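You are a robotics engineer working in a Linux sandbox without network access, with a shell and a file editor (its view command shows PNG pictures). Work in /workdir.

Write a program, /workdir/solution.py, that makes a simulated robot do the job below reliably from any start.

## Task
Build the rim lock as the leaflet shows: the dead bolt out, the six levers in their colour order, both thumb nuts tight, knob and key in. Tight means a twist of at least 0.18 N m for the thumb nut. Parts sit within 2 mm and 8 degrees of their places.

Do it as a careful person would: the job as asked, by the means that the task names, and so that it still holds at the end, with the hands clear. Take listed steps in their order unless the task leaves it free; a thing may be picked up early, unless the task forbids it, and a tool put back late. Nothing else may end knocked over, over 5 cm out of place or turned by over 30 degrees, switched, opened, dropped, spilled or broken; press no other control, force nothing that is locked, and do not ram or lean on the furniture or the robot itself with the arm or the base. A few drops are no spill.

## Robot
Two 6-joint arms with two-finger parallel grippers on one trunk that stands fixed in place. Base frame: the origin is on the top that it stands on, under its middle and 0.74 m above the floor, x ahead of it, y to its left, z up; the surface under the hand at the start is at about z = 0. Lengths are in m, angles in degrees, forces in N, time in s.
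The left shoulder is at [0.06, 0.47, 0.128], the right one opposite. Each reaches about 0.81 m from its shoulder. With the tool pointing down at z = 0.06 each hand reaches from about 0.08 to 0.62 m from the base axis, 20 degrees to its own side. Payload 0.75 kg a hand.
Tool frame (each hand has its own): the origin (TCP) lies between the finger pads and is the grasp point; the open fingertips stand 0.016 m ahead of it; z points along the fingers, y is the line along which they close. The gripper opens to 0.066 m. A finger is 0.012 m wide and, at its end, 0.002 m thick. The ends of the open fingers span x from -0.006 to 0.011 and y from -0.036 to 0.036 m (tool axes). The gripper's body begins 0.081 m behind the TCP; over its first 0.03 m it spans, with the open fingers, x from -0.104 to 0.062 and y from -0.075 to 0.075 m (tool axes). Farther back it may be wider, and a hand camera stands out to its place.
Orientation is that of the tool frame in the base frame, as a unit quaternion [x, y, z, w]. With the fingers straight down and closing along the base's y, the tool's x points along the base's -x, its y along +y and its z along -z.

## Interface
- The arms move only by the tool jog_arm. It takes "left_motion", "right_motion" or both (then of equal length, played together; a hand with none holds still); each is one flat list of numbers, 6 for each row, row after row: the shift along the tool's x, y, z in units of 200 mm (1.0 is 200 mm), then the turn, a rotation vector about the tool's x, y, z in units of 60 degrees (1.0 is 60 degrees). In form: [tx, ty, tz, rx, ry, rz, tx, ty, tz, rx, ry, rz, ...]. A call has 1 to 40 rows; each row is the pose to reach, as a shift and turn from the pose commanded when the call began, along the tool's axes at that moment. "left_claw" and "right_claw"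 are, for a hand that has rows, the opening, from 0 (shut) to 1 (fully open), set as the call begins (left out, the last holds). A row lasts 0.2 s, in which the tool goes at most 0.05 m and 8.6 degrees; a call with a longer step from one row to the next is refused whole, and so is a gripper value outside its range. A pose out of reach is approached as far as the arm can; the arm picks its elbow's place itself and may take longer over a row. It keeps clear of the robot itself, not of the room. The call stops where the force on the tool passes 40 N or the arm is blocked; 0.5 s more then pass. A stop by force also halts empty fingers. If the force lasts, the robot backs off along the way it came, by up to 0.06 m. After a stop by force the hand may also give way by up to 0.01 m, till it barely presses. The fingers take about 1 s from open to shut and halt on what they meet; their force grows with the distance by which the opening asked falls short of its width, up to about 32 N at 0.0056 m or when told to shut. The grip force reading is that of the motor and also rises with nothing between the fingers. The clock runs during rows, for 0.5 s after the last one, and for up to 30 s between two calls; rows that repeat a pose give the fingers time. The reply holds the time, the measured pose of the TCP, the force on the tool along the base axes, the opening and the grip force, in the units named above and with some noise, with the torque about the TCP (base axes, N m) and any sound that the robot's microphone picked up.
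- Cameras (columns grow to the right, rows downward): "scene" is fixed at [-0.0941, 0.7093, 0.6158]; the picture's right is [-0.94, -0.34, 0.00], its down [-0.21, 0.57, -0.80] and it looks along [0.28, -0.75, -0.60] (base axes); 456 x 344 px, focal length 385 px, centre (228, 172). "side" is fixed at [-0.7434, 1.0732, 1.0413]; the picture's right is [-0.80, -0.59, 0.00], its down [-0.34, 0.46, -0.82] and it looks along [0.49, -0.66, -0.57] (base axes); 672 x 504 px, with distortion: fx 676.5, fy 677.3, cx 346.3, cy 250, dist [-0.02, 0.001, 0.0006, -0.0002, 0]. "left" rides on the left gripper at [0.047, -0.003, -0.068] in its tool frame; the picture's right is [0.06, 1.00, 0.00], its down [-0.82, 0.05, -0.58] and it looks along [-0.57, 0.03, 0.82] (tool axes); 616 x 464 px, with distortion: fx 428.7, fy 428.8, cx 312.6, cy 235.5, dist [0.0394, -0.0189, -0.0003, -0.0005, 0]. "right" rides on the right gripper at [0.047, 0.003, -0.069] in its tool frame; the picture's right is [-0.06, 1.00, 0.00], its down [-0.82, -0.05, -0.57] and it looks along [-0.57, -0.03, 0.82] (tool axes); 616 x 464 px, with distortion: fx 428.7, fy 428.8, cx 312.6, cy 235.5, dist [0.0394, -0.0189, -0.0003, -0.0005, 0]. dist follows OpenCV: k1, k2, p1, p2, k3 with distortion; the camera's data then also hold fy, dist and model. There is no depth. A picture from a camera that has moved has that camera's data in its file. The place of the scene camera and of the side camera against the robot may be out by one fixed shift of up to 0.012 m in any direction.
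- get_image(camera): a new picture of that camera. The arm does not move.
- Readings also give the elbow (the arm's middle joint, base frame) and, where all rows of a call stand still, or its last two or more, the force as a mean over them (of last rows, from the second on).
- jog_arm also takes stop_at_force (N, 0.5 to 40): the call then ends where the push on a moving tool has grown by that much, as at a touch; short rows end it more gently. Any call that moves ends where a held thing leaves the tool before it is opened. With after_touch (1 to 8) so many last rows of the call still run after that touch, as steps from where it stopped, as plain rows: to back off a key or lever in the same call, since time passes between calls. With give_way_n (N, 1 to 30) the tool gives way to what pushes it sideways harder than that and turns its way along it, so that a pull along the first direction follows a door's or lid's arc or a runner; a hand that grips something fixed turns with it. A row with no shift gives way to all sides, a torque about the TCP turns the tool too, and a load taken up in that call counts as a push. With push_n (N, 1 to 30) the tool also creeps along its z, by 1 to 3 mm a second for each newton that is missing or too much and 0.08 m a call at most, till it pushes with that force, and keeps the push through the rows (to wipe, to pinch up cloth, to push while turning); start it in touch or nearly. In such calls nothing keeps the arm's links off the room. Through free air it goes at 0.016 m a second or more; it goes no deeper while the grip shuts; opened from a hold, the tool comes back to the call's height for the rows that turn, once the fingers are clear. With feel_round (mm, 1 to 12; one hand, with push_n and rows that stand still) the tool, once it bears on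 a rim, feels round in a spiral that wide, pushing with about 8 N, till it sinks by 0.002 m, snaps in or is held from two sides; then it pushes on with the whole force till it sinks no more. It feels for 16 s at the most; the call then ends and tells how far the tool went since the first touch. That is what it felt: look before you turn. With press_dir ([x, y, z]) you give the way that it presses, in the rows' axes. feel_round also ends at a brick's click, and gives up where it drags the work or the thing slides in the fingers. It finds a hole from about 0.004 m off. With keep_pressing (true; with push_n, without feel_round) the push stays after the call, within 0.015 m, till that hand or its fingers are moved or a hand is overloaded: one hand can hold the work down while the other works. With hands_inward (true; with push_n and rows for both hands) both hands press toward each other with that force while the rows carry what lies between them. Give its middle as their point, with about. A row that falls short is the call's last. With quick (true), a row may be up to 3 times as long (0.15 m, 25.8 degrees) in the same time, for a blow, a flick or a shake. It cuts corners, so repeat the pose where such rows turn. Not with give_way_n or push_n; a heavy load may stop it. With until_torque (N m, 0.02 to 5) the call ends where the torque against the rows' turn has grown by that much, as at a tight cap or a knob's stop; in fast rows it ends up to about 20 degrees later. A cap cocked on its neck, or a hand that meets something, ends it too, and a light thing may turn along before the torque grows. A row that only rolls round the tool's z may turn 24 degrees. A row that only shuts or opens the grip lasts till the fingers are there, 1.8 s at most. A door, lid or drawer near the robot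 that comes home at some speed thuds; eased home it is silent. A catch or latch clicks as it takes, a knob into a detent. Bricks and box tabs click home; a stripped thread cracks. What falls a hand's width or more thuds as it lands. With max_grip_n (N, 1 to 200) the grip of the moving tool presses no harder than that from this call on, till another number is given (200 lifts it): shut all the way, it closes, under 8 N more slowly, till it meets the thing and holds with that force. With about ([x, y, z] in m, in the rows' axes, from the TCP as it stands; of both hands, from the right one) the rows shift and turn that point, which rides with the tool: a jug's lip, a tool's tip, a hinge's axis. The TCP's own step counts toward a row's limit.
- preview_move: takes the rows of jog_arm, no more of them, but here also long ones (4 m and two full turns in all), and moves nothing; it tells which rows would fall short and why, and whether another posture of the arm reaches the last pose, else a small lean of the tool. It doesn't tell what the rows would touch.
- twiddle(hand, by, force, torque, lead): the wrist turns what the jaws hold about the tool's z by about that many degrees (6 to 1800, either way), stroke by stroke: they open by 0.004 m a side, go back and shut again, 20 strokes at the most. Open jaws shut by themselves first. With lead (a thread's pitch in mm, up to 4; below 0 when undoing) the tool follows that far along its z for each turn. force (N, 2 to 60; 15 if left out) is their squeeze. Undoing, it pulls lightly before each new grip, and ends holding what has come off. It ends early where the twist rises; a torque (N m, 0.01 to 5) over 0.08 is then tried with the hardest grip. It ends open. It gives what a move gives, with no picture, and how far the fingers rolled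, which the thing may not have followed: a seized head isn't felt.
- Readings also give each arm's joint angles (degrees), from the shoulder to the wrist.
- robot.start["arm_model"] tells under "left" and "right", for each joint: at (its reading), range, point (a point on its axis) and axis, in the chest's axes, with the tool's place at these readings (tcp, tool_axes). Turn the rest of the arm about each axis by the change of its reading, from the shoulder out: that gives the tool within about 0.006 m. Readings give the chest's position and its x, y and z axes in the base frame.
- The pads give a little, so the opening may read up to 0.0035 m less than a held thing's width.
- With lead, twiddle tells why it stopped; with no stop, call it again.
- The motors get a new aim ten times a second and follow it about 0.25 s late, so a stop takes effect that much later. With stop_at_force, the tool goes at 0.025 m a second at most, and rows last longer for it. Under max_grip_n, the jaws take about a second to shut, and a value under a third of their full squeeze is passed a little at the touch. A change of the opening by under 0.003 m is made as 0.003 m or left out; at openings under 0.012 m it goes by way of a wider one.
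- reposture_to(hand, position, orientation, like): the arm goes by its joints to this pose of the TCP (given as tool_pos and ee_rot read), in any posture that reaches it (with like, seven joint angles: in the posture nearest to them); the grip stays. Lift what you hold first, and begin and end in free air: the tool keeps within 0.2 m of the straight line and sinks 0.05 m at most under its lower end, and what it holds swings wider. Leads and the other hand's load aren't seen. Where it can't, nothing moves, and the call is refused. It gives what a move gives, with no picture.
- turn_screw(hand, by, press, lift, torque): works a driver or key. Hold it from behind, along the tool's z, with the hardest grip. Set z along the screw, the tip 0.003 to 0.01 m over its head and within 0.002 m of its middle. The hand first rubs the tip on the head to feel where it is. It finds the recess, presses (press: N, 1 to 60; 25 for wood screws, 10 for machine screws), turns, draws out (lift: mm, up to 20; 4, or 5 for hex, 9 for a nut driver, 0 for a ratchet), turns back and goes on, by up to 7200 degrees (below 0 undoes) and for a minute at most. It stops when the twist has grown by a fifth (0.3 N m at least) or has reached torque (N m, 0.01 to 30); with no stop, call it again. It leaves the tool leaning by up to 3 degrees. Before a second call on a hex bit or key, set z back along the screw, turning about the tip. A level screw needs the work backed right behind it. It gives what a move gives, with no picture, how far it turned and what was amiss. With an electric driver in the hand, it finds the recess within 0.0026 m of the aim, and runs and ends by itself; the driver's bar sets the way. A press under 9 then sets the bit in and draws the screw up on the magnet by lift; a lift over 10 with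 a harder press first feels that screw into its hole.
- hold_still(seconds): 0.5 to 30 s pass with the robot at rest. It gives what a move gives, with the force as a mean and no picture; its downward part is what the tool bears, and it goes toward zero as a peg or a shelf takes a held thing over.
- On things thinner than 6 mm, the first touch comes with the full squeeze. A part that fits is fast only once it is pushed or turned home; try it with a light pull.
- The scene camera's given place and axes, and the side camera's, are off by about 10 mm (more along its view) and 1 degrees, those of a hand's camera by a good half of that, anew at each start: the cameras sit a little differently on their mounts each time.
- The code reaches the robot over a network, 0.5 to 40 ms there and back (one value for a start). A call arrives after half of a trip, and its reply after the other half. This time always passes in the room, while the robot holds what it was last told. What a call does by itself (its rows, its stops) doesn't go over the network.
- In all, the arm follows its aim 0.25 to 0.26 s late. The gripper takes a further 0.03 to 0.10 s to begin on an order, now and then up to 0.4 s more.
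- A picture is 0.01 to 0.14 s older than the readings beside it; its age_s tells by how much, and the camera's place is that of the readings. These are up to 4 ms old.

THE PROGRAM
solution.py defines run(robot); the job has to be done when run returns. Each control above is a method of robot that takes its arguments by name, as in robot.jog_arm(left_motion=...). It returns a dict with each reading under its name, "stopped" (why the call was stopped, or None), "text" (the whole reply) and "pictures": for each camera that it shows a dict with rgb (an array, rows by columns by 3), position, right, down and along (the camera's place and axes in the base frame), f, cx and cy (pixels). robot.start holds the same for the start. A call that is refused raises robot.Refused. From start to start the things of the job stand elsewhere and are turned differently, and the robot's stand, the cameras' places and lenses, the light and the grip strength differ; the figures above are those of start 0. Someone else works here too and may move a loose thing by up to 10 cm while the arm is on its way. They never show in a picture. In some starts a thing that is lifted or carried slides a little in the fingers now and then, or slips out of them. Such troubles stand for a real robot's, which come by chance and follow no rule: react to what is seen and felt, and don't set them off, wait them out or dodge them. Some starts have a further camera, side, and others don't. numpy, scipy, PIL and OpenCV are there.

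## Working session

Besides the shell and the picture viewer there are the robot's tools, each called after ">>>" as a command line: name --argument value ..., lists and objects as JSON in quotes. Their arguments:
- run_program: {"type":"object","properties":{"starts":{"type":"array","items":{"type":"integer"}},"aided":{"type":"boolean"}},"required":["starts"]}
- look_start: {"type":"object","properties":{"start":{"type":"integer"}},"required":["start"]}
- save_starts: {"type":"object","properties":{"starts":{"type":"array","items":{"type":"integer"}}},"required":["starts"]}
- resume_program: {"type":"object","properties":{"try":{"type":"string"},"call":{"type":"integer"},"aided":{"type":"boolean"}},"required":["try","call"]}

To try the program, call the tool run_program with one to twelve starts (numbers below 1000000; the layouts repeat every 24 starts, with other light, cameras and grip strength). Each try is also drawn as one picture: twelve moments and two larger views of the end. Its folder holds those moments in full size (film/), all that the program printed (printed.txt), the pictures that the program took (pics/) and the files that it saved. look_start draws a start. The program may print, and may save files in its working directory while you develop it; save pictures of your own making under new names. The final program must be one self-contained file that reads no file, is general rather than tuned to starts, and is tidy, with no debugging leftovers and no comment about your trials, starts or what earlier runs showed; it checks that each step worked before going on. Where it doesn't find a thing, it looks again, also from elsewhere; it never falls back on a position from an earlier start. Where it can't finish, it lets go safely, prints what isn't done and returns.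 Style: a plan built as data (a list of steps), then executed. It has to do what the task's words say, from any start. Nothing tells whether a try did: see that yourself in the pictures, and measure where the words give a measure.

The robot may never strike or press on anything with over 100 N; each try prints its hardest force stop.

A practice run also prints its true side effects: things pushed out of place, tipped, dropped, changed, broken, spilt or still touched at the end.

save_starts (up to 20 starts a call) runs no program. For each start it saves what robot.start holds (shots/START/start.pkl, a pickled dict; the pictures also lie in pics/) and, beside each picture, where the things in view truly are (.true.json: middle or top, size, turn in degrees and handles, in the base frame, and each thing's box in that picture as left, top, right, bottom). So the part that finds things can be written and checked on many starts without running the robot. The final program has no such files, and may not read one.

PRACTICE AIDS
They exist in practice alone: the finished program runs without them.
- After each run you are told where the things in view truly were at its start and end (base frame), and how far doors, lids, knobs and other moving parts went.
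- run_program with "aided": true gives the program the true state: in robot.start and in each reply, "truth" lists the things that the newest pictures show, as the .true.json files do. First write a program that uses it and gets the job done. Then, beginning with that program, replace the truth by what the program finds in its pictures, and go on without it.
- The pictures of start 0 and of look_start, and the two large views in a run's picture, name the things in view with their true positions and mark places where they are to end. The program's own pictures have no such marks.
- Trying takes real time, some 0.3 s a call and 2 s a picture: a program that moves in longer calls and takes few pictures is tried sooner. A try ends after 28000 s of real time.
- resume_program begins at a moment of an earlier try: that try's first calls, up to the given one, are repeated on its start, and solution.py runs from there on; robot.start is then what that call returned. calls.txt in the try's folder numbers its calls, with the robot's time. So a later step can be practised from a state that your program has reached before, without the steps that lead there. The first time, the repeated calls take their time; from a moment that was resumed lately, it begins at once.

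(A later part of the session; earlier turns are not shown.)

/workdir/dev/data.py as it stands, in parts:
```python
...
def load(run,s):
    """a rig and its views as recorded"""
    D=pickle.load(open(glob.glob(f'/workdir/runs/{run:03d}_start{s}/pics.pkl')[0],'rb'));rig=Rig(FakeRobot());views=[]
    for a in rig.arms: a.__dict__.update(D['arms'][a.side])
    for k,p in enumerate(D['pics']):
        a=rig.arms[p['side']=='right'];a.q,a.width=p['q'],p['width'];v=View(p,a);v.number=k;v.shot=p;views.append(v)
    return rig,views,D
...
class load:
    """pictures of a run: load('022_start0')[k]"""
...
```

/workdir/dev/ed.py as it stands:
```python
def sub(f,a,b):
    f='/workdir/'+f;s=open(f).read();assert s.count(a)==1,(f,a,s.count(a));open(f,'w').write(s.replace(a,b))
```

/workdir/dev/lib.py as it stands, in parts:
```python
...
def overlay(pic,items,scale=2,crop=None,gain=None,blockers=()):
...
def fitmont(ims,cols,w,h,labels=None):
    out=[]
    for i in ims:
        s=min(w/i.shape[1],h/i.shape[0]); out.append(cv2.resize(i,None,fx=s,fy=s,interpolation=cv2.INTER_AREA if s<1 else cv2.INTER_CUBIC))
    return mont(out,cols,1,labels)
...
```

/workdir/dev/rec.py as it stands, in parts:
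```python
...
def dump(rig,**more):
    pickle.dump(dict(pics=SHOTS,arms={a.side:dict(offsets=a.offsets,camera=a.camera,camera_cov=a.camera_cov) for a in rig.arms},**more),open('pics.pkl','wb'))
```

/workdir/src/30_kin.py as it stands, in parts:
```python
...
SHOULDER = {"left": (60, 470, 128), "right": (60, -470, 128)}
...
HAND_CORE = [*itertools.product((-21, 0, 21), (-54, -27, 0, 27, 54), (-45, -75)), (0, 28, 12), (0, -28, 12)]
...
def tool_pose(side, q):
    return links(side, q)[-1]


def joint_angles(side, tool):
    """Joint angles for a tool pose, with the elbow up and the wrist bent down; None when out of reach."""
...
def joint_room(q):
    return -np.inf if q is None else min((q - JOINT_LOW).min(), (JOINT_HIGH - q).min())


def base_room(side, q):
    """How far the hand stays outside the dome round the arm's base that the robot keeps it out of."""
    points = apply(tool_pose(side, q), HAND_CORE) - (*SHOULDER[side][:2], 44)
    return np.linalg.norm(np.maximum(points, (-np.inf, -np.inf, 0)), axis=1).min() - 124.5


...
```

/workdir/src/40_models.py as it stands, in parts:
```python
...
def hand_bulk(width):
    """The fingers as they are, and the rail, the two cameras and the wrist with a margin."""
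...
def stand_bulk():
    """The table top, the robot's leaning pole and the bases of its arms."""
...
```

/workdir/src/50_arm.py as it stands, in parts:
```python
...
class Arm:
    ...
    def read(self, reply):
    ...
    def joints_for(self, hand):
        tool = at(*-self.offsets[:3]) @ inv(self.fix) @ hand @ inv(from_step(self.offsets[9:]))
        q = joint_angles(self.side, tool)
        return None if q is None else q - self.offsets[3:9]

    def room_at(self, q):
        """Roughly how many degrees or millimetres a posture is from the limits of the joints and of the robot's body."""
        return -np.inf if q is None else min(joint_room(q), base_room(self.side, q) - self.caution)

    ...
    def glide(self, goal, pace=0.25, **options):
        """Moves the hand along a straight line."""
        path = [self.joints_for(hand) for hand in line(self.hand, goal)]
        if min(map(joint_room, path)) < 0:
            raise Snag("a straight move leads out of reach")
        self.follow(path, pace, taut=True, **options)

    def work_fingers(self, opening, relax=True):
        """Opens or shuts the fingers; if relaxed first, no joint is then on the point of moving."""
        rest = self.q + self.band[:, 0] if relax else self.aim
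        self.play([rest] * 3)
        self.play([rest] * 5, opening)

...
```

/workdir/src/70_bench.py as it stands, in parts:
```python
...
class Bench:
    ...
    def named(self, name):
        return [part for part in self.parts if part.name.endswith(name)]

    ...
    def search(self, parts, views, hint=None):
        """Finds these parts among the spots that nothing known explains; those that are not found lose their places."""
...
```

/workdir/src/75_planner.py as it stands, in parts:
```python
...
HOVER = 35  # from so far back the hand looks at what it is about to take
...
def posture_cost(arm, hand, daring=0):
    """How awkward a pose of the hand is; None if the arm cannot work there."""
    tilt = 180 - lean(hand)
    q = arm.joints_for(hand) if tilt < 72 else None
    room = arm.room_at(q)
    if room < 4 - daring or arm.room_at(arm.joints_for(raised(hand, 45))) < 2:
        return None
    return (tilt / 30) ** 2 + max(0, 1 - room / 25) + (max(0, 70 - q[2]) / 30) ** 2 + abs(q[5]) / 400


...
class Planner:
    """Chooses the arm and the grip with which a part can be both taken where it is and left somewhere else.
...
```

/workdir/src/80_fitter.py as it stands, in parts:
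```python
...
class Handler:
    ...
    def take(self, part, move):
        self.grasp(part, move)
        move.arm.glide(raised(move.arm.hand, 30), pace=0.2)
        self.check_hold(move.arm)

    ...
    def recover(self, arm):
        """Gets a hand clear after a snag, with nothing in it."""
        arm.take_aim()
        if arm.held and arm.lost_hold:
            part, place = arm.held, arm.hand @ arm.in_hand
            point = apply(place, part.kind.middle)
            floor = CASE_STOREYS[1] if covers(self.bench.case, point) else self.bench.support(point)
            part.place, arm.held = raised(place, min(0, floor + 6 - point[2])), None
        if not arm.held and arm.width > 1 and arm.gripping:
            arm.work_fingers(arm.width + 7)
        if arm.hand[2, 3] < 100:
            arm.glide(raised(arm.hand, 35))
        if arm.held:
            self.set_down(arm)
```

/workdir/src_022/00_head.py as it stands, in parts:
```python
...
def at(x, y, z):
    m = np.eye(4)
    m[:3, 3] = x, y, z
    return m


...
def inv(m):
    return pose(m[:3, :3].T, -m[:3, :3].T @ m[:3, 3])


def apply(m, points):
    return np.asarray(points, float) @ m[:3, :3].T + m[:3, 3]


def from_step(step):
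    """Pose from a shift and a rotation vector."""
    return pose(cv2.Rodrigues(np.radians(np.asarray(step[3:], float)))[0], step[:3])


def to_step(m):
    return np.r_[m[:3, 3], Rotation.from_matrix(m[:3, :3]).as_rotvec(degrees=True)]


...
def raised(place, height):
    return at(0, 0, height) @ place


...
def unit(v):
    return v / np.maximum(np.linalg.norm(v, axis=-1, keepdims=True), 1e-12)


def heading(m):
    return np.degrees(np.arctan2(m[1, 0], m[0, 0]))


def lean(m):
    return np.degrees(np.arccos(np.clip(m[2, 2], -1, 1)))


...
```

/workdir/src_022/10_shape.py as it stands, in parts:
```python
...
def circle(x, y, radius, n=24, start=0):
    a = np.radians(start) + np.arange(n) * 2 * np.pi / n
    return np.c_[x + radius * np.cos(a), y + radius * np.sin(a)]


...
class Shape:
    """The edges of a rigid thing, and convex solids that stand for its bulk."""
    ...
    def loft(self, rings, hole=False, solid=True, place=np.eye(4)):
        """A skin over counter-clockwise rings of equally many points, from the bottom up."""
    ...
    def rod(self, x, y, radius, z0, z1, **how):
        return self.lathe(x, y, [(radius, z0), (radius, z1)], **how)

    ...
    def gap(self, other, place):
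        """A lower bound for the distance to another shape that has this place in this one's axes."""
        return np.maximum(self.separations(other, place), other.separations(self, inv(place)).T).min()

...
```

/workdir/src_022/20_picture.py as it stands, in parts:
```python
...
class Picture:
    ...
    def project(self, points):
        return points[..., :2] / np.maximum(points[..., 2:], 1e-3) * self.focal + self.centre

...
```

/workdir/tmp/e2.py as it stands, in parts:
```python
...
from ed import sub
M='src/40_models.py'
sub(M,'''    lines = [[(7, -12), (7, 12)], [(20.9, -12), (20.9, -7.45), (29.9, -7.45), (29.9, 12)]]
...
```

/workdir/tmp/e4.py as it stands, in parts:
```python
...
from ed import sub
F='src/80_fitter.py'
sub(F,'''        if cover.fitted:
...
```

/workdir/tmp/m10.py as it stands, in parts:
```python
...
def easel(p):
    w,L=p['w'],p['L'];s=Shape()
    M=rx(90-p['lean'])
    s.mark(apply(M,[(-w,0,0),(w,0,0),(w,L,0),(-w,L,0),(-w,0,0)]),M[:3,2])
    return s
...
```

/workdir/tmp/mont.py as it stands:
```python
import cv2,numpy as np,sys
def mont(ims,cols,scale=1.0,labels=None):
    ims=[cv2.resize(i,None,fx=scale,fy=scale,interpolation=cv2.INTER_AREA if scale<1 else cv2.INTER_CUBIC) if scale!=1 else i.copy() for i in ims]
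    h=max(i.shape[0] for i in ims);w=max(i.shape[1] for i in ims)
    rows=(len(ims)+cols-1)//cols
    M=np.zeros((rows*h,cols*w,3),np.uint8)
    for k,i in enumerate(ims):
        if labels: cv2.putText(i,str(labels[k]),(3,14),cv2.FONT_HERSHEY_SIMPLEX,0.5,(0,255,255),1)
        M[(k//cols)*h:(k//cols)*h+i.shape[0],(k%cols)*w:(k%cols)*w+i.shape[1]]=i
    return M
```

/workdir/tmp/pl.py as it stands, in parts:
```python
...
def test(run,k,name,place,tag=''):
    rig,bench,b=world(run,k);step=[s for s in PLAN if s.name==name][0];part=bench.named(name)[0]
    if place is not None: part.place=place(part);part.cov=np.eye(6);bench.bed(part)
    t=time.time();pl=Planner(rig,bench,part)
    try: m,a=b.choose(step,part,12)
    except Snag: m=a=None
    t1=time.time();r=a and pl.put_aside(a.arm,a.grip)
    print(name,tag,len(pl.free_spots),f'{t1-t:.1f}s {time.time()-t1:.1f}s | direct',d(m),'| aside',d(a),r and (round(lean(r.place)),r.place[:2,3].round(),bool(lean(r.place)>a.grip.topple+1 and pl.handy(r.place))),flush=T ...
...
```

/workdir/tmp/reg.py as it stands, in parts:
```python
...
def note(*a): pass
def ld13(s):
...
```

>>> run_program --starts '[16,3]' --aided true

```text
start 16: the program ran to its end; ended at 22 s after 532 calls; force stops 0; side effects: none; picture: runs/024_start16/film.png
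truly, at the start (base frame, m): dead bolt middle [0.234, 0.192, 0.031], turned 89.0 degrees; red-marked lever middle [0.213, -0.17, 0.021], turned 95.0 degrees; white-marked lever middle [0.28, -0.262, 0.021], turned 95.0 degrees; blue-marked lever middle [0.156, -0.175, 0.021], turned 95.0 degrees; black-marked lever middle [0.222, -0.268, 0.021], turned 95.0 degrees; green-marked lever middle [0.271, -0.165, 0.021], turned 95.0 degrees; purple-marked lever middle [0.165, -0.273, 0.021], turned 95.0 degrees; packing washer middle [0.117, 0.29, 0.022], turned 89.0 degrees; key bush middle [0.306, 0.244, 0.005], turned 166.0 degrees; latch bolt middle [0.178, 0.193, 0.029], turned 89.0 degrees; knob follower middle [0.038, 0.356, 0.012], turned -179.0 degrees; rim lock cover middle [0.016, -0.249, 0.03], turned 80.0 degrees; pipe key middle [0.116, 0.223, 0.042], turned 89.0 degrees; thumb nut middle [0.15, 0.371, 0.007], turned 24.0 degrees; thumb nut middle [0.017, 0.133, 0.019], turned -169.0 degrees; lever board middle [0.219, -0.209, 0.011], turned 95.0 degrees
truly, at the end (base frame, m): dead bolt middle [0.234, 0.192, 0.031], turned 89.0 degrees; red-marked lever middle [0.213, -0.17, 0.021], turned 95.0 degrees; white-marked lever middle [0.28, -0.262, 0.021], turned 95.0 degrees; blue-marked lever middle [0.156, -0.175, 0.021], turned 95.0 degrees; black-marked lever middle [0.222, -0.268, 0.021], turned 95.0 degrees; green-marked lever middle [0.271, -0.165, 0.021], turned 95.0 degrees; purple-marked lever middle [0.165, -0.273, 0.021], turned 95.0 degrees; packing washer middle [0.117, 0.29, 0.022], turned 89.0 degrees; key bush middle [0.306, 0.244, 0.005], turned 166.0 degrees; latch bolt middle [0.178, 0.193, 0.029], turned 89.0 degrees; knob follower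 middle [0.038, 0.356, 0.012], turned -179.0 degrees; rim lock cover middle [0.016, -0.249, 0.03], turned 80.0 degrees; door knob middle [0.022, -0.091, 0.034], turned 56.0 degrees; pipe key middle [0.116, 0.223, 0.042], turned 89.0 degrees; thumb nut middle [0.15, 0.371, 0.007], turned 24.0 degrees; thumb nut middle [0.017, 0.133, 0.019], turned -169.0 degrees

start 3: the program ran to its end; ended at 20 s after 532 calls; force stops 0; side effects: none; picture: runs/024_start3/film.png
truly, at the start (base frame, m): dead bolt middle [0.042, -0.192, 0.031], turned -93.0 degrees; red-marked lever middle [0.1, 0.169, 0.021], turned -80.0 degrees; white-marked lever middle [0.025, 0.255, 0.021], turned -80.0 degrees; blue-marked lever middle [0.157, 0.179, 0.021], turned -80.0 degrees; black-marked lever middle [0.082, 0.265, 0.021], turned -80.0 degrees; green-marked lever middle [0.043, 0.158, 0.021], turned -80.0 degrees; purple-marked lever middle [0.139, 0.276, 0.021], turned -80.0 degrees; packing washer middle [0.155, -0.295, 0.022], turned -93.0 degrees; key bush middle [0.182, -0.398, 0.005], turned 110.0 degrees; latch bolt middle [0.098, -0.195, 0.029], turned -93.0 degrees; knob follower middle [0.279, -0.053, 0.012], turned -72.0 degrees; latch spring middle [0.037, -0.298, 0.016], turned 177.0 degrees; rim lock cover middle [0.288, 0.233, 0.03], turned -82.0 degrees; door knob middle [0.266, -0.375, 0.019], turned 152.0 degrees; pipe key middle [0.158, -0.228, 0.042], turned -93.0 degrees; thumb nut middle [0.347, -0.251, 0.007], turned 77.0 degrees
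truly, at the end (base frame, m): dead bolt middle [0.042, -0.192, 0.031], turned -93.0 degrees; red-marked lever middle [0.1, 0.169, 0.021], turned -80.0 degrees; white-marked lever middle [0.025, 0.255, 0.021], turned -80.0 degrees; blue-marked lever middle [0.157, 0.179, 0.021], turned -80.0 degrees; black-marked lever middle [0.082, 0.265, 0.021], turned -80.0 degrees; green-marked lever middle [0.043, 0.158, 0.021], turned -80.0 degrees; purple-marked lever middle [0.139, 0.276, 0.021], turned -80.0 degrees; packing washer middle [0.155, -0.295, 0.022], turned -93.0 degrees; key bush middle [0.182, -0.398, 0.005], turned 110.0 degrees; latch bolt middle [0.098, -0.195, 0.029], turned -93.0 degrees; knob follower middle [0.279, -0.053, 0.012], turned -72.0 degrees; latch spring middle [0.037, -0.298, 0.016], turned 177.0 degrees; rim lock cover middle [0.288, 0.233, 0.03], turned -82.0 degrees; door knob middle [0.266, -0.375, 0.019], turned 152.0 degrees; pipe key middle [0.158, -0.228, 0.042], turned -93.0 degrees; thumb nut middle [0.347, -0.251, 0.007], turned 77.0 degrees
```

```bash
cd /workdir && cat > tmp/dome.py <<'E'
exec(open('/workdir/dev/lib.py').read())
import re,collections
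S=[]
for f in ['runs/024_start16/prev.pkl','runs/024_start3/prev.pkl','runs/018_start0/prev.pkl']:
  why=collections.Counter()
  for s,op,P,t in pickle.load(open(f,'rb')):
    if op is True: continue
    m=re.search(r'\(row (\d+): (.*?); short by ([\d.]+) m and ([\d.]+)',t);why[m[2][:30] if m else t[:40]]+=1
    if m and 'body' in m[2] and int(m[1])>=7 and float(m[4])<1.5:
        k=int(m[1])-5;d=unit((P[0]-P[1])[:3,3]);H=at(*(d*float(m[3])*1000))@P[k]
        S.append((s,op or 66,H,f[5:16],float(m[3])*1000,np.linalg.norm((P[k]-P[k-1])[:3,3])))
  print(why)
pickle.dump(S,open('tmp/bound2.pkl','wb'))
R=[]
for s,op,H,f,sh,seg in S:
    tip=apply(H,(0,0,16.4))-(*SHOULDER[s][:2],0);d=unit(tip[:2])
    R.append((op,180-lean(H),-np.degrees(np.arcsin(H[:2,2]@d)),abs(H[:2,1]@d),tip[2],np.hypot(*tip[:2]),base_room(s,joint_angles(s,H)),f[-2:]=='16',sh,seg))
R=np.array(R,float)
for op in (66,24):
  for t0 in range(0,70,10):
    r=R[(R[:,0]==op)&(R[:,2]>=t0)&(R[:,2]<t0+10)&(R[:,3]<.3)&(R[:,4]<26)]
    if len(r): print(op,t0,len(r),'d',np.percentile(r[:,5],[0,25,50,75,100]).round(),'room',np.percentile(r[:,6],[0,25,50,75,100]).round())
print(np.unique(R[:,8].round(),return_counts=True))
E
python3 tmp/dome.py
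```

```text
Counter({"the arm would meet the robot's": 446, 'joint 6 at its end (1 is at th': 74})
Counter({"the arm would meet the robot's": 451, 'joint 6 at its end (1 is at th': 69})
Counter({"the arm would meet the robot's": 229, 'joint 6 at its end (1 is at th': 31})
66 0 32 d [124. 129. 135. 140. 145.] room [-11.  -5.  -3.   0.   3.]
66 10 28 d [115. 119. 123. 125. 132.] room [-10.  -5.  -3.  -1.   1.]
66 20 28 d [104. 115. 116. 123. 128.] room [-21. -11.  -6.  -3.   1.]
66 30 30 d [100. 109. 116. 118. 125.] room [-23. -12.  -9.  -5.   2.]
66 40 31 d [ 97. 103. 110. 114. 126.] room [-27. -18. -12.  -8.  -1.]
66 50 26 d [ 93. 101. 109. 114. 125.] room [-33. -22. -14.  -6.   3.]
66 60 23 d [ 87. 100. 109. 115. 125.] room [-33. -21. -12.  -5.   3.]
24 0 23 d [125. 128. 133. 138. 146.] room [-10.  -4.  -0.   2.   4.]
24 10 37 d [119. 122. 125. 129. 135.] room [-9. -3. -1.  2.  3.]
24 20 36 d [111. 116. 120. 123. 128.] room [-12.  -7.  -3.  -1.   4.]
24 30 32 d [ 99. 112. 116. 118. 121.] room [-23. -11.  -8.  -5.  -1.]
24 40 30 d [ 98. 109. 112. 116. 122.] room [-24. -12.  -9.  -5.  -0.]
24 50 26 d [ 90. 104. 107. 111. 122.] room [-28. -17. -13. -11.   3.]
24 60 19 d [ 80.  99. 107. 115. 123.] room [-38. -23. -12.  -6.   1.]
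(array([ 4.,  5.,  6.,  7.,  8.,  9., 10., 11., 12., 13., 14., 15., 16., 17., 18., 19., 20., 21., 22., 23., 24., 25., 26., 27., 28., 29., 30., 31., 32., 33., 34., 35., 36., 37., 38., 39., 40., 41., 42., 43., 44.]), array([36, 43, 39, 24, 20, 48, 39, 27, 41, 34, 32, 31, 33, 30, 30, 23, 22, 29, 23, 23, 20, 21, 15, 19, 34, 28, 22, 26, 27, 25, 24, 15, 18, 25, 16, 21, 23, 33, 16, 11,  1]))
```

```bash
cd /workdir && cat > tmp/dome2.py <<'E'
exec(open('/workdir/dev/lib.py').read())
S=pickle.load(open('tmp/bound2.pkl','rb'))
H=np.array([at(*-np.array([*SHOULDER[s][:2],0]))@h for s,_,h,*_ in S]);seg=np.array([s[5] for s in S]);sh=np.array([s[4] for s in S])
def rooms(pts,rad,z0,z1):
    P=np.einsum('nij,kj->nki',H[:,:3,:3],pts)+H[:,None,:3,3]
    P[...,2]-=np.clip(P[...,2],z0,z1)
    return np.linalg.norm(P,axis=2)-rad
def fit(name,make,x0):
    r=least_squares(lambda x:np.r_[make(x).min(1),0.03*(x-x0)],np.array(x0,float),loss='soft_l1',f_scale=4)
    e=make(r.x).min(1);print(name,r.x.round(1),'sd',e.std().round(2),np.percentile(e,[1,10,50,90,99]).round(1),np.bincount(make(r.x).argmin(1)));return e
def box(x):
    a0,a1,b,c0,c1,R,z1,fz,fr=x
    pts=np.array([*itertools.product(np.linspace(a0,a1,3),np.linspace(-b,b,5),(c0,(c0+c1)/2,c1)),(0,0,fz)])
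    return rooms(pts,np.r_[np.full(45,R),fr],-100,z1)
e=fit('box',box,[-21,21,54,-45,-75,124,44,12,115])
def sph(x):
    b,c,R,z1,fy,fz,fr,cx,cz,cr,bx,bz,br=x
    pts=np.array([(0,b,c),(0,-b,c),(0,0,c),(0,fy,fz),(0,-fy,fz),(cx,0,cz),(bx,0,bz)])
    return rooms(pts,np.array([R,R,R,fr,fr,cr,br]),-100,z1)
e=fit('sph',sph,[50,-60,140,44,20,0,125,47,-70,130,-60,-110,130])
import matplotlib
E
python3 tmp/dome2.py 2>&1 | tail -5
```

```text
sph [  38.9  -58.2  145.6   52.9   26.4   -7.4  127.    -7.8  -88.6  145.6  -59.2 -112.7  128.1] sd 7.11 [-19.1  -9.4   0.2   8.3  15.9] [224 200  62 292 287   0   2]
Traceback (most recent call last):
  File "/workdir/tmp/dome2.py", line 21, in <module>
    import matplotlib
ModuleNotFoundError: No module named 'matplotlib'
```

```bash
cd /workdir && sed -i '$d' tmp/dome2.py && cat >> tmp/dome2.py <<'E'
def plot(x,y,name,c=None):
    im=np.full((400,600,3),255,np.uint8);xs=(x-x.min())/np.ptp(x)*560+20;ys=380-(y-y.min())/np.ptp(y)*360
    for k,(a,b) in enumerate(zip(xs,ys)): cv2.circle(im,(int(a),int(b)),2,(0,0,0) if c is None else (int(255*c[k]),0,int(255*(1-c[k]))),-1)
    cv2.putText(im,f'{name} x {x.min():.0f}..{x.max():.0f} y {y.min():.0f}..{y.max():.0f}',(10,15),0,.5,(0,120,0));return im
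T=H[:,:3,3];az=np.degrees(np.arctan2(T[:,1],T[:,0]));sg=np.array([1 if s[0]=='left' else -1 for s in S]);d=unit(T[:,:2])
tilt=-np.degrees(np.arcsin(np.einsum('ni,ni->n',H[:,:2,2],d)));c=np.clip(tilt/70,0,1)
cv2.imwrite('tmp/a.png',np.vstack([np.hstack([plot(sh,e,'short',c),plot(az*sg,e,'az',c)]),np.hstack([plot(tilt,e,'tilt',c),plot(T[:,2],np.hypot(T[:,0],T[:,1]),'z vs d',c)])]))
E
python3 tmp/dome2.py
```

```text
box [ -11.6   11.9   48.8  -41.  -108.8  129.8   45.7   -2.4  127. ] sd 8.01 [-21.6 -10.    0.3   8.1  22.3] [104   0   0   6   0   0   0   0   0   9   0   0  90   0   0   4   0   0   0   0   0   0   0   0   0   0   0  10   0   0 142   1   0  25   0   0  34   0   0  37   2   0 162   1   0 440]
sph [  38.9  -58.2  145.6   52.9   26.4   -7.4  127.    -7.8  -88.6  145.6  -59.2 -112.7  128.1] sd 7.11 [-19.1  -9.4   0.2   8.3  15.9] [224 200  62 292 287   0   2]
```

View /workdir/tmp/a.png

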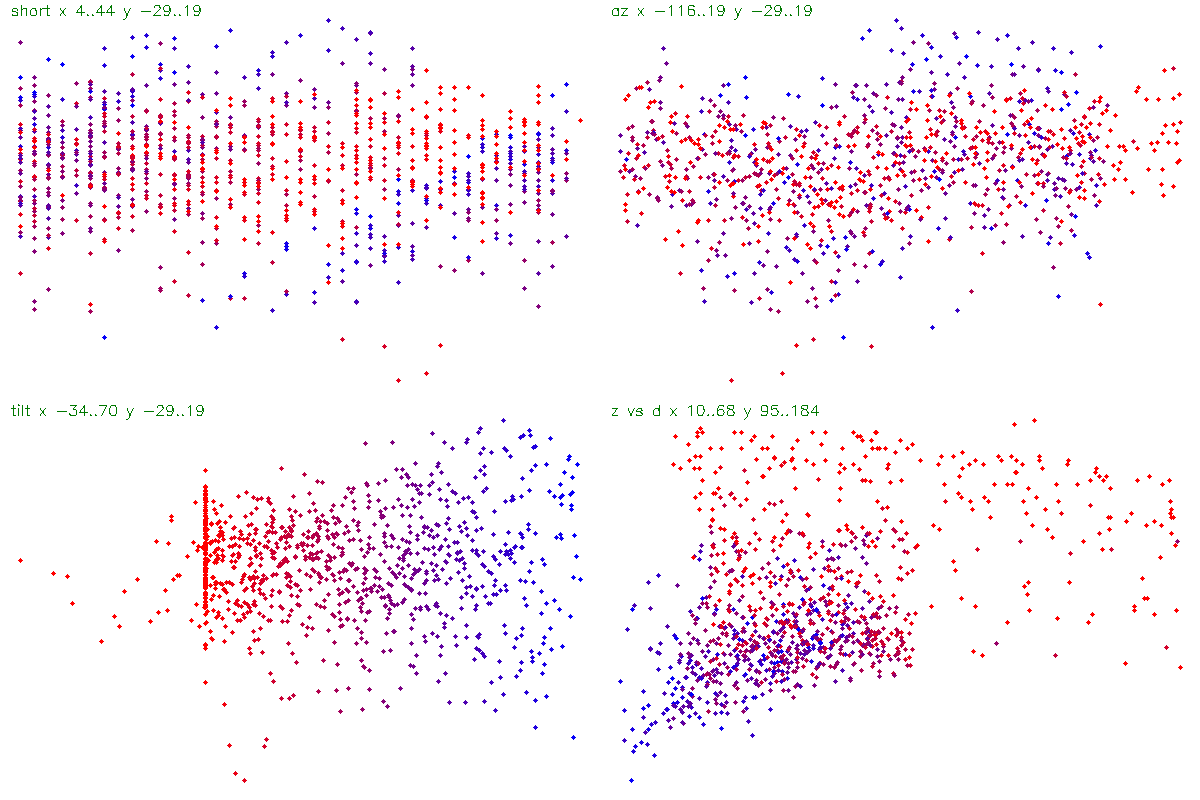

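```bash
cd /workdir && cat > tmp/dome3.py <<'E'
exec(open('/workdir/dev/lib.py').read())
S=pickle.load(open('tmp/bound2.pkl','rb'))
H=np.array([at(*-np.array([*SHOULDER[s][:2],0]))@h for s,_,h,*_ in S]);sg=np.array([1 if s[0]=='left' else -1 for s in S])
rng=np.random.default_rng(0)
def rooms(x,nh,nb,mirror):
    h=x[:4*nh].reshape(-1,4);b=x[4*nh:].reshape(-1,4)
    P=np.einsum('nij,kj->nki',H[:,:3,:3],h[:,:3])+H[:,None,:3,3]
    if mirror: P[...,1]*=sg[:,None]
    D=np.linalg.norm(P[:,:,None]-b[:,:3],axis=3)-h[:,3,None]-b[:,3]
    return D.reshape(len(H),-1)
for mirror in (0,1):
  for nb in (1,2,4):
    best=None
    for t in range(4):
        h=np.array([(0,40,-58,45),(0,-40,-58,45),(0,0,-60,45),(0,26,-10,25),(0,-26,-10,25),(0,30,-30,30),(0,-30,-30,30),(0,0,-100,45)],float)+rng.normal(size=(8,4))*3
        b=np.array([(0,0,45,100)]*nb,float)+rng.normal(size=(nb,4))*(15,15,10,3)
        x0=np.r_[h.ravel(),b.ravel()]
        r=least_squares(lambda x:np.r_[rooms(x,8,nb,mirror).min(1),0.03*(x-x0)],x0,loss='soft_l1',f_scale=3,max_nfev=40)
        if best is None or r.cost<best.cost: best=r
    e=rooms(best.x,8,nb,mirror);k=e.argmin(1);e=e.min(1);print(mirror,nb,e.std().round(2),np.percentile(e,[1,10,50,90,99]).round(1));print(best.x.reshape(-1,4).round(0).tolist(),np.bincount(k//nb),np.bincount(k%nb),flush=True)
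E
python3 tmp/dome3.py
```

```text
0 1 5.94 [-16.8  -8.    0.1   6.7  11.4]
[[-1.0, 36.0, -74.0, 45.0], [0.0, -35.0, -65.0, 45.0], [-2.0, -13.0, -53.0, 42.0], [2.0, 24.0, 10.0, 31.0], [3.0, -27.0, 5.0, 32.0], [2.0, 23.0, -7.0, 36.0], [3.0, -30.0, -32.0, 27.0], [-15.0, -2.0, -103.0, 31.0], [2.0, 0.0, 84.0, 98.0]] [204 206  38 147 279 193] [1067]
0 2 5.32 [-17.7  -7.4   0.1   5.5  10.1]
[[-0.0, 37.0, -73.0, 46.0], [17.0, -49.0, -59.0, 27.0], [-1.0, -12.0, -43.0, 40.0], [-5.0, 23.0, -19.0, 21.0], [3.0, -27.0, 4.0, 34.0], [2.0, 26.0, 1.0, 36.0], [-20.0, -52.0, -58.0, 22.0], [-3.0, -4.0, -97.0, 41.0], [11.0, 0.0, 82.0, 91.0], [-12.0, 0.0, 84.0, 96.0]] [211 119  57   0 280 329  71] [763 304]
0 4 5.2 [-16.   -6.8   0.1   5.5  11. ]
[[-1.0, 38.0, -67.0, 34.0], [1.0, -37.0, -63.0, 35.0], [-12.0, 1.0, -61.0, 23.0], [1.0, 21.0, 5.0, 25.0], [3.0, -27.0, 5.0, 23.0], [12.0, 43.0, -39.0, 15.0], [0.0, -33.0, -30.0, 24.0], [-2.0, -42.0, 25.0, -6.0], [6.0, -5.0, 80.0, 101.0], [38.0, 25.0, 76.0, 70.0], [-20.0, 54.0, 74.0, 57.0], [-168.0, -126.0, 140.0, 60.0]] [183 243   9 303 242  67  20] [569 337 142  19]
1 1 5.89 [-18.3  -7.9   0.2   6.7  11.5]
[[-0.0, 36.0, -74.0, 43.0], [-0.0, -36.0, -74.0, 44.0], [-3.0, -3.0, -58.0, 38.0], [2.0, 24.0, 1.0, 34.0], [2.0, -29.0, 6.0, 31.0], [-8.0, 39.0, -28.0, 22.0], [1.0, -29.0, -33.0, 38.0], [-10.0, -6.0, -105.0, 38.0], [-0.0, 4.0, 85.0, 103.0]] [202 154   2 349 203   8 149] [1067]
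1 2 5.19 [-17.7  -6.2  -0.    5.4  11.8]
[[0.0, 38.0, -60.0, 36.0], [-0.0, -36.0, -68.0, 40.0], [-11.0, -9.0, -47.0, 23.0], [3.0, 25.0, 4.0, 25.0], [3.0, -28.0, 5.0, 25.0], [-1.0, 31.0, -42.0, 27.0], [2.0, -33.0, -27.0, 28.0], [-6.0, 1.0, -93.0, 41.0], [-19.0, -47.0, 73.0, 60.0], [25.0, -12.0, 76.0, 82.0]] [254 190   6 294 226   1  96] [299 768]
1 4 4.41 [-16.5  -5.4   0.1   4.4   6.7]
[[1.0, 39.0, -62.0, 33.0], [-22.0, -57.0, -50.0, 9.0], [-3.0, -9.0, -47.0, 26.0], [2.0, 25.0, 8.0, 21.0], [2.0, -27.0, 5.0, 22.0], [2.0, 32.0, -24.0, 24.0], [16.0, -49.0, -52.0, 17.0], [-14.0, -3.0, -100.0, 35.0], [24.0, 23.0, 76.0, 83.0], [18.0, -12.0, 90.0, 80.0], [-18.0, -40.0, 73.0, 69.0], [39.0, -27.0, 72.0, 67.0]] [199  79  30 231 258 129 141] [ 98  10 330 629]
```

```bash
cd /workdir && cat > tmp/dome4.py <<'E'
exec(open('/workdir/tmp/dome3.py').read().split('def rooms')[0])
def rooms(x):
    b,c,c0,R,fx,fy,fz,fr,z=x
    pts=np.array([(0,b,c),(0,-b,c),(0,0,c0),(fx,fy,fz),(fx,-fy,fz),(fx,0,fz)])
    P=np.einsum('nij,kj->nki',H[:,:3,:3],pts)+H[:,None,:3,3]-(0,0,z)
    return np.linalg.norm(P,axis=2)-[R,R,R,fr,fr,fr]
x0=np.array([36,-68,-55,143,2,26,4,130,84.])
r=least_squares(lambda x:np.r_[rooms(x).min(1),0.03*(x-x0)],x0,loss='soft_l1',f_scale=3);e=rooms(r.x);k=e.argmin(1);e=e.min(1)
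print(r.x.round(1),e.std(),np.percentile(e,[1,10,50,75,90,95,99]).round(1),np.bincount(k))
for j in range(6):
    if (k==j).any(): print(j,np.percentile(e[k==j],[1,10,50,75,90,95,99]).round(1))
E
python3 tmp/dome4.py; grep -n "base_room\|HAND_CORE\|caution" src/*.py
```

```text
[ 36.2 -69.1 -76.4 143.4   2.1  25.7   2.1 133.   84.3] 6.09475584608936 [-17.   -8.2   0.3   3.6   6.9   8.7  11.6] [225 204  28 256 254 100]
0 [-17.   -9.3  -0.5   3.7   6.9   8.4  11.5]
1 [-21.5  -8.1   0.8   4.5   7.5   8.9  10.9]
2 [-18.   -9.8  -2.1   2.3   5.4   6.3   7.6]
3 [-14.2  -8.    0.3   3.8   7.    9.2  12.4]
4 [-16.   -8.9   0.2   3.6   7.2   9.6  11.7]
5 [-10.9  -5.8   0.2   2.5   3.9   5.4   7.1]
src/30_kin.py:8:HAND_CORE = [*itertools.product((-21, 0, 21), (-54, -27, 0, 27, 54), (-45, -75)), (0, 28, 12), (0, -28, 12)]
src/30_kin.py:44:def base_room(side, q):
src/30_kin.py:46:    points = apply(tool_pose(side, q), HAND_CORE) - (*SHOULDER[side][:2], 44)
src/50_arm.py:31:        self.caution = 3
src/50_arm.py:65:        return -np.inf if q is None else min(joint_room(q), base_room(self.side, q) - self.caution)
src/50_arm.py:93:            self.caution += 6 * ("body" in reply["text"])
```

```bash
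cd /workdir && python3 - <<'E'
exec(open('dev/ed.py').read())
f='src/30_kin.py'
sub(f,"HAND_CORE = [*itertools.product((-21, 0, 21), (-54, -27, 0, 27, 54), (-45, -75)), (0, 28, 12), (0, -28, 12)]",
"HAND_CORE = np.array([(0, y, -69, 143.5) for y in (-36, 0, 36)] + [(2, y, 2, 133) for y in (-26, 0, 26)])  # point, distance")
sub(f,'''    """How far the hand stays outside the dome round the arm's base that the robot keeps it out of."""
    points = apply(tool_pose(side, q), HAND_CORE) - (*SHOULDER[side][:2], 44)
    return np.linalg.norm(np.maximum(points, (-np.inf, -np.inf, 0)), axis=1).min() - 124.5''',
'''    """How far the hand stays outside the ball round the arm's base that the robot keeps it out of."""
    points = apply(tool_pose(side, q), HAND_CORE[:, :3]) - (*SHOULDER[side][:2], 84)
    return (np.linalg.norm(points, axis=1) - HAND_CORE[:, 3]).min()''')
sub('src/50_arm.py','''    def work_fingers(''','''    def lift(self, height, **options):
        """Raises the hand; close to the arm's base it backs off along its fingers instead."""
        goals = raised(self.hand, height), self.hand @ at(0, 0, -1.3 * height)
        self.glide(max(goals, key=lambda goal: min(8, self.room_at(self.joints_for(goal)))), **options)

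    def work_fingers(''')
f='src/75_planner.py'
sub(f,'''    if room < 4 - daring or arm.room_at(arm.joints_for(raised(hand, 45))) < 2:
        return None
    return (tilt / 30) ** 2 + max(0, 1 - room / 25) +''','''    if room < 4 - daring or joint_room(arm.joints_for(raised(hand, 45))) < 2:
        return None
    if arm.room_at(arm.joints_for(raised(hand @ at(0, 0, -HOVER), 20))) < 2:
        return None
    return (tilt / 30) ** 2 + max(0, 1 - room / 20) ** 2 * 4 +''')
sub('src/80_fitter.py',"move.arm.glide(raised(move.arm.hand, 30), pace=0.2)","move.arm.lift(30, pace=0.2)")
sub('src/80_fitter.py',"arm.glide(raised(arm.hand, 35))","arm.lift(35)")
E
cat > tmp/q.py <<'E'
exec(open('/workdir/tmp/pl.py').read().split("if __name__")[0])
test('023_start16',13,'follower',lambda p:from_step([33.74,354.76,3.2,0,0,-178.6]))
test('023_start16',13,'thumb nut',lambda p:at(148,371,0))
test('022_start6',11,'follower',lambda p:from_step([173.39,-362.5,8.78,7.53,-127.19,126.65]))
test('022_start0',11,'follower',None)
test('022_start0',7,'key bush',lambda p:at(158,-386,0))
test('022_start0',7,'key bush',lambda p:at(68,14,0))
test('023_start16',8,'key bush',lambda p:at(-79,-21,0))
test('023_start16',8,'knob',None)
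test('022_start1',13,'knob',None)
test('023_start4',20,'knob',None)
E
python3 tmp/q.py
```

```text
follower  8 1.8s 0.6s | direct None | aside l c8 w16.5 take(30,0,t40) leave(22,0,t32,l8) (8, array([268.,  -2.]), False)
thumb nut  8 0.8s 0.7s | direct None | aside l c2 w24.9 take(39,0,t20) leave(31,0,t16,l4) (4, array([265.,   0.]), False)
follower  8 1.2s 0.8s | direct None | aside r c46 w24.2 take(33,0,t34) leave(30,0,t0,l90) (90, array([331., -40.]), True)
follower  8 0.3s 0.7s | direct r c3 w16.5 take(30,0,t11) leave(22,0,t10,l0) | aside None None
key bush  8 2.8s 0.9s | direct None | aside r c4 w13.9 take(28,0,t20) leave(20,0,t8,l12) (12, array([310.,   0.]), False)
key bush  8 21.8s 0.8s | direct None | aside l c6 w13.9 take(28,1,t30) leave(20,0,t18,l12) (12, array([310.,  -0.]), False)
key bush  8 61.6s 0.5s | direct None | aside None None
knob  4 12.3s 0.6s | direct None | aside r c1 w39.8 take(54,0,t0) leave(46,0,t0,l0) (0, array([280.,  15.]), False)
knob  4 1.5s 0.6s | direct r c3 w39.8 take(54,0,t37) leave(46,0,t36,l0) | aside None None
knob  5 0.5s 0.7s | direct r c1 w39.8 take(54,0,t24) leave(46,0,t24,l0) | aside None None
```

```bash
cd /workdir && cat > tmp/q.py <<'E'
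exec(open('/workdir/tmp/pl2.py').read().split("if __name__=='__main__':\n  dbg")[0])
exec(open('/workdir/tmp/reg.py').read().split("for s in map")[0].split("def note(*a): pass")[1])
B,S,V,D=ld13(22);rig=B.rig
for t in rig.things[1:8]: print(t.name,to_step(t.place).round(0))
part=B.named('key bush')[0];part.place=at(-81,-21,0);pl=Planner(rig,B,part,3)
import collections
for arm in rig.arms:
  R=[]
  for g in part.kind.grips:
    for tw in part.kind.twins:
      H=part.place@tw@g.place
      if lean(H)<110: continue
      c=posture_cost(arm,H,3)
      if c is None: continue
      R.append((float(why(pl,arm,g,H).split()[0]),why(pl,arm,g,H),round(g.pitch),round(heading(H)),round(c,1),pl.rooms[arm].gap(hand_bulk(19),H@at(0,0,-35)).round(1),pl.rooms[arm].gap(hand_bulk(19),raised(H,40)).round(1)))
  print(arm.side,len(R),sorted(R)[::-1][:10])
E
python3 tmp/q.py; ls shots/22/pics
```

```text
case [113.  10.  32.   0.   0.  90.]
jig [113.  10.  32.   0.   0.  90.]
leaflet [-128.   44.    0.    0.    0.   94.]
parts board [208. 250.  12.   0.   0. 103.]
lever board [ 205. -246.   12.    0.    0.   79.]
cover block [  14. -197.   12.    0.    0.   82.]
peg strip [ 14. 234.  12.   0.   0.  90.]
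left 524 [(-7.2, '-7.2 stand/6', -10, 75, np.float64(0.3), np.float64(-3.0), np.float64(-9.1)), (-8.0, '-8.0 leaflet/17', -10, 60, np.float64(0.3), np.float64(2.9), np.float64(-0.6)), (-8.3, '-8.3 stand/14', 170, 75, np.float64(0.3), np.float64(-3.0), np.float64(-8.9)), (-8.7, '-8.7 leaflet/17', 170, 60, np.float64(0.3), np.float64(3.3), np.float64(-0.3)), (-14.2, '-14.2 stand/14', -160, -90, np.float64(3.0), np.float64(-24.3), np.float64(-23.2)), (-14.4, '-14.4 stand/14', 20, -90, np.float64(3.0), np.float64(-24.7), np.float64(-23.6)), (-14.8, '-14.8 stand/16', -170, 150, np.float64(0.3), np.float64(-18.6), np.float64(-25.9)), (-15.0, '-15.0 stand/17', -160, 150, np.float64(0.7), np.float64(-20.4), np.float64(-19.7)), (-15.1, '-15.1 stand/17', 20, 150, np.float64(0.7), np.float64(-20.6), np.float64(-19.9)), (-15.3, '-15.3 stand/16', 10, 150, np.float64(0.3), np.float64(-19.0), np.float64(-26.3))]
right 603 [(-7.2, '-7.2 stand/6', -10, 75, np.float64(0.5), np.float64(-3.0), np.float64(-9.1)), (-7.6, '-7.6 stand/14', -30, 90, np.float64(1.6), np.float64(6.6), np.float64(-2.7)), (-8.0, '-8.0 leaflet/17', -10, 60, np.float64(0.4), np.float64(2.9), np.float64(-0.6)), (-8.3, '-8.3 stand/14', 170, 75, np.float64(0.5), np.float64(-3.0), np.float64(-8.9)), (-8.7, '-8.7 leaflet/17', 170, 60, np.float64(0.4), np.float64(3.3), np.float64(-0.3)), (-8.9, '-8.9 stand/14', 150, 90, np.float64(1.6), np.float64(5.8), np.float64(-2.7)), (-10.5, '-10.5 stand/14', -20, 90, np.float64(0.8), np.float64(-0.8), np.float64(-12.6)), (-11.0, '-11.0 stand/17', -160, -105, np.float64(0.6), np.float64(-21.6), np.float64(-22.0)), (-11.4, '-11.4 stand/17', 20, -105, np.float64(0.6), np.float64(-22.0), np.float64(-22.4)), (-11.5, '-11.5 stand/13', 10, -105, np.float64(0.2), np.float64(-17.6), np.float64(-18.4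))]
000_left.json
000_left.png
000_left.true.json
000_right.json
000_right.png
000_right.true.json
000_scene.json
000_scene.png
000_scene.true.json
000_side.json
000_side.png
000_side.true.json
```

View /workdir/shots/22/pics/000_side.png

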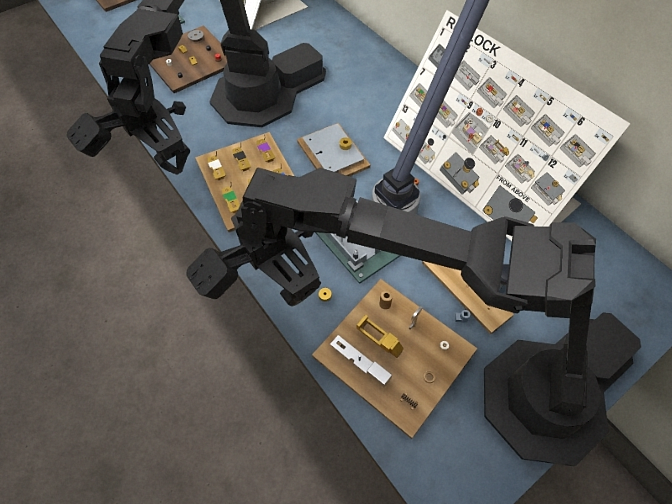

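View /workdir/shots/22/pics/000_scene.png

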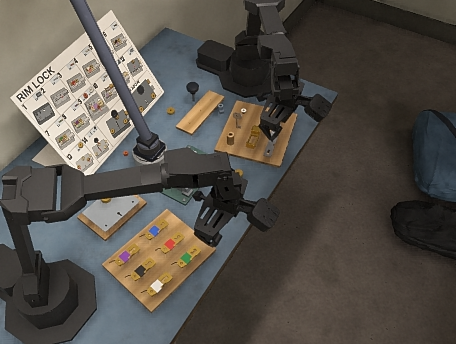

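```bash
cd /workdir && cat > tmp/q.py <<'E'
exec(open('/workdir/dev/data.py').read())
exec(open('/workdir/tmp/reg.py').read().split("for s in map")[0].split("def note(*a): pass")[1])
B,S,V,D=ld13(22)
st=Shape().rod(0, 0, 55, 0, 38).rod(0, 0, 48, 38, 102).loft([np.c_[circle(x, 0, 25, 8), np.full(8, z)] for x, z in ((0, 90), (-190, 700))])
ims=[]
for v in V:
    c=apply(inv(v.camera),(0,0,50));u=v.project(c)
    if c[2]>100 and 60<u[0]<550 and 60<u[1]<380: ims.append(overlay(v,[(st,inv(v.camera)),(B.easel.shape,inv(v.camera)@B.easel.place)],1))
print(len(ims));cv2.imwrite('tmp/a.png',fitmont(ims[:6],3,616,464))
E
python3 tmp/q.py
```

```text
11
```

View /workdir/tmp/a.png

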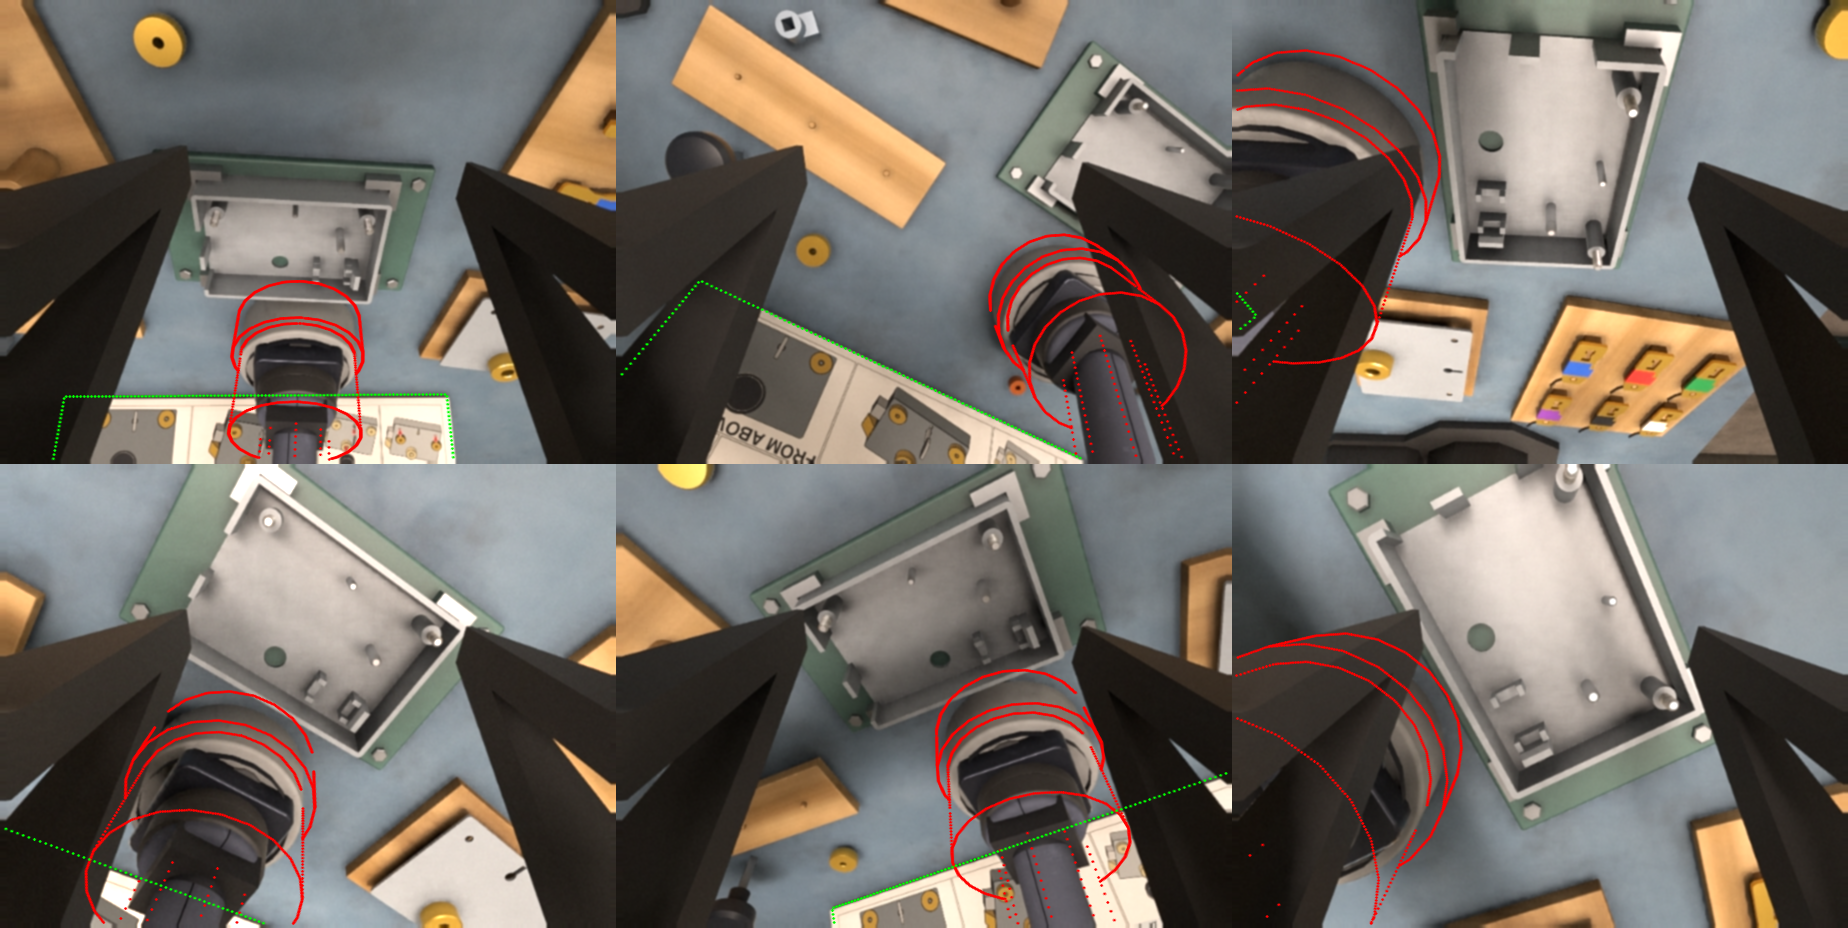

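```bash
cd /workdir && python3 - <<'E'
exec(open('dev/ed.py').read())
sub('src/40_models.py','''.rod(0, 0, 55, 0, 38).rod(0, 0, 48, 38, 102)
    shape.loft([np.c_[circle(x, 0, 25, 8), np.full(8, z)] for x, z in ((0, 90), (-190, 700))])''','''.rod(0, 0, 52, 0, 38)
    for rings in ((0, 38, 45), (-5, 102, 33)), ((0, 90, 23), (-190, 700, 23)):
        shape.loft([np.c_[circle(x, 0, radius, 12), np.full(12, z)] for x, z, radius in rings])''')
E
cat > tmp/q.py <<'E'
exec(open('/workdir/tmp/pl2.py').read().split("if __name__=='__main__':\n  dbg")[0])
exec(open('/workdir/tmp/reg.py').read().split("for s in map")[0].split("def note(*a): pass")[1])
st=stand_bulk();st.corners=st.corners[1:4]
G=np.array([st.gap(hand_bulk(66),H) for s,p,H in pickle.load(open('tmp/bound.pkl','rb')) if p]);print(np.percentile(G,[0,10,50,90,97,100]).round(1))
B,S,V,D=ld13(22);rig=B.rig
part=B.named('key bush')[0];part.place=at(-81,-21,0);pl=Planner(rig,B,part,3)
for arm in rig.arms[1:]:
  R=[]
  for g in part.kind.grips:
    for tw in part.kind.twins[:24]:
      H=part.place@tw@g.place
      if lean(H)<110: continue
      c=posture_cost(arm,H,3)
      if c is None: continue
      w=why(pl,arm,g,H)
      R.append((float(w.split()[0]),w,round(g.pitch),round(heading(H)),float(pl.rooms[arm].gap(hand_bulk(19),H@at(0,0,-35)).round(1)),float(pl.rooms[arm].gap(hand_bulk(19),raised(H,40)).round(1))))
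  print(arm.side,len(R),*sorted(R)[::-1][:10],sep='\n')
ims=[]
for v in V:
    c=apply(inv(v.camera),(0,0,50));u=v.project(c)
    st=stand_bulk()
    if c[2]>100 and 60<u[0]<550 and 60<u[1]<380: ims.append(overlay(v,[(st,inv(v.camera))],1))
cv2.imwrite('tmp/a.png',fitmont([ims[1],ims[3],ims[4]],3,500,376))
E
python3 tmp/q.py
```

```text
[-43.4 -18.6  -9.2  -0.5   2.1   5.6]
right
316
(-4.6, '-4.6 stand/16', -10, 75, -1.3, -7.8)
(-6.0, '-6.0 stand/14', -20, 90, 2.9, -9.2)
(-7.5, '-7.5 stand/17', 30, -90, -11.9, -19.0)
(-7.5, '-7.5 leaflet/14', -30, 90, 6.6, 7.2)
(-8.0, '-8.0 leaflet/17', -10, 60, 4.3, 0.6)
(-9.0, '-9.0 leaflet/14', 20, -105, -17.5, -19.5)
(-9.8, '-9.8 stand/6', -30, 105, 7.7, -5.3)
(-11.8, '-11.8 stand/16', 10, -105, -16.4, -18.0)
(-12.1, '-12.1 leaflet/14', -20, 75, 0.9, 7.9)
(-12.7, '-12.7 stand/14', 20, -90, -18.4, -17.7)
```

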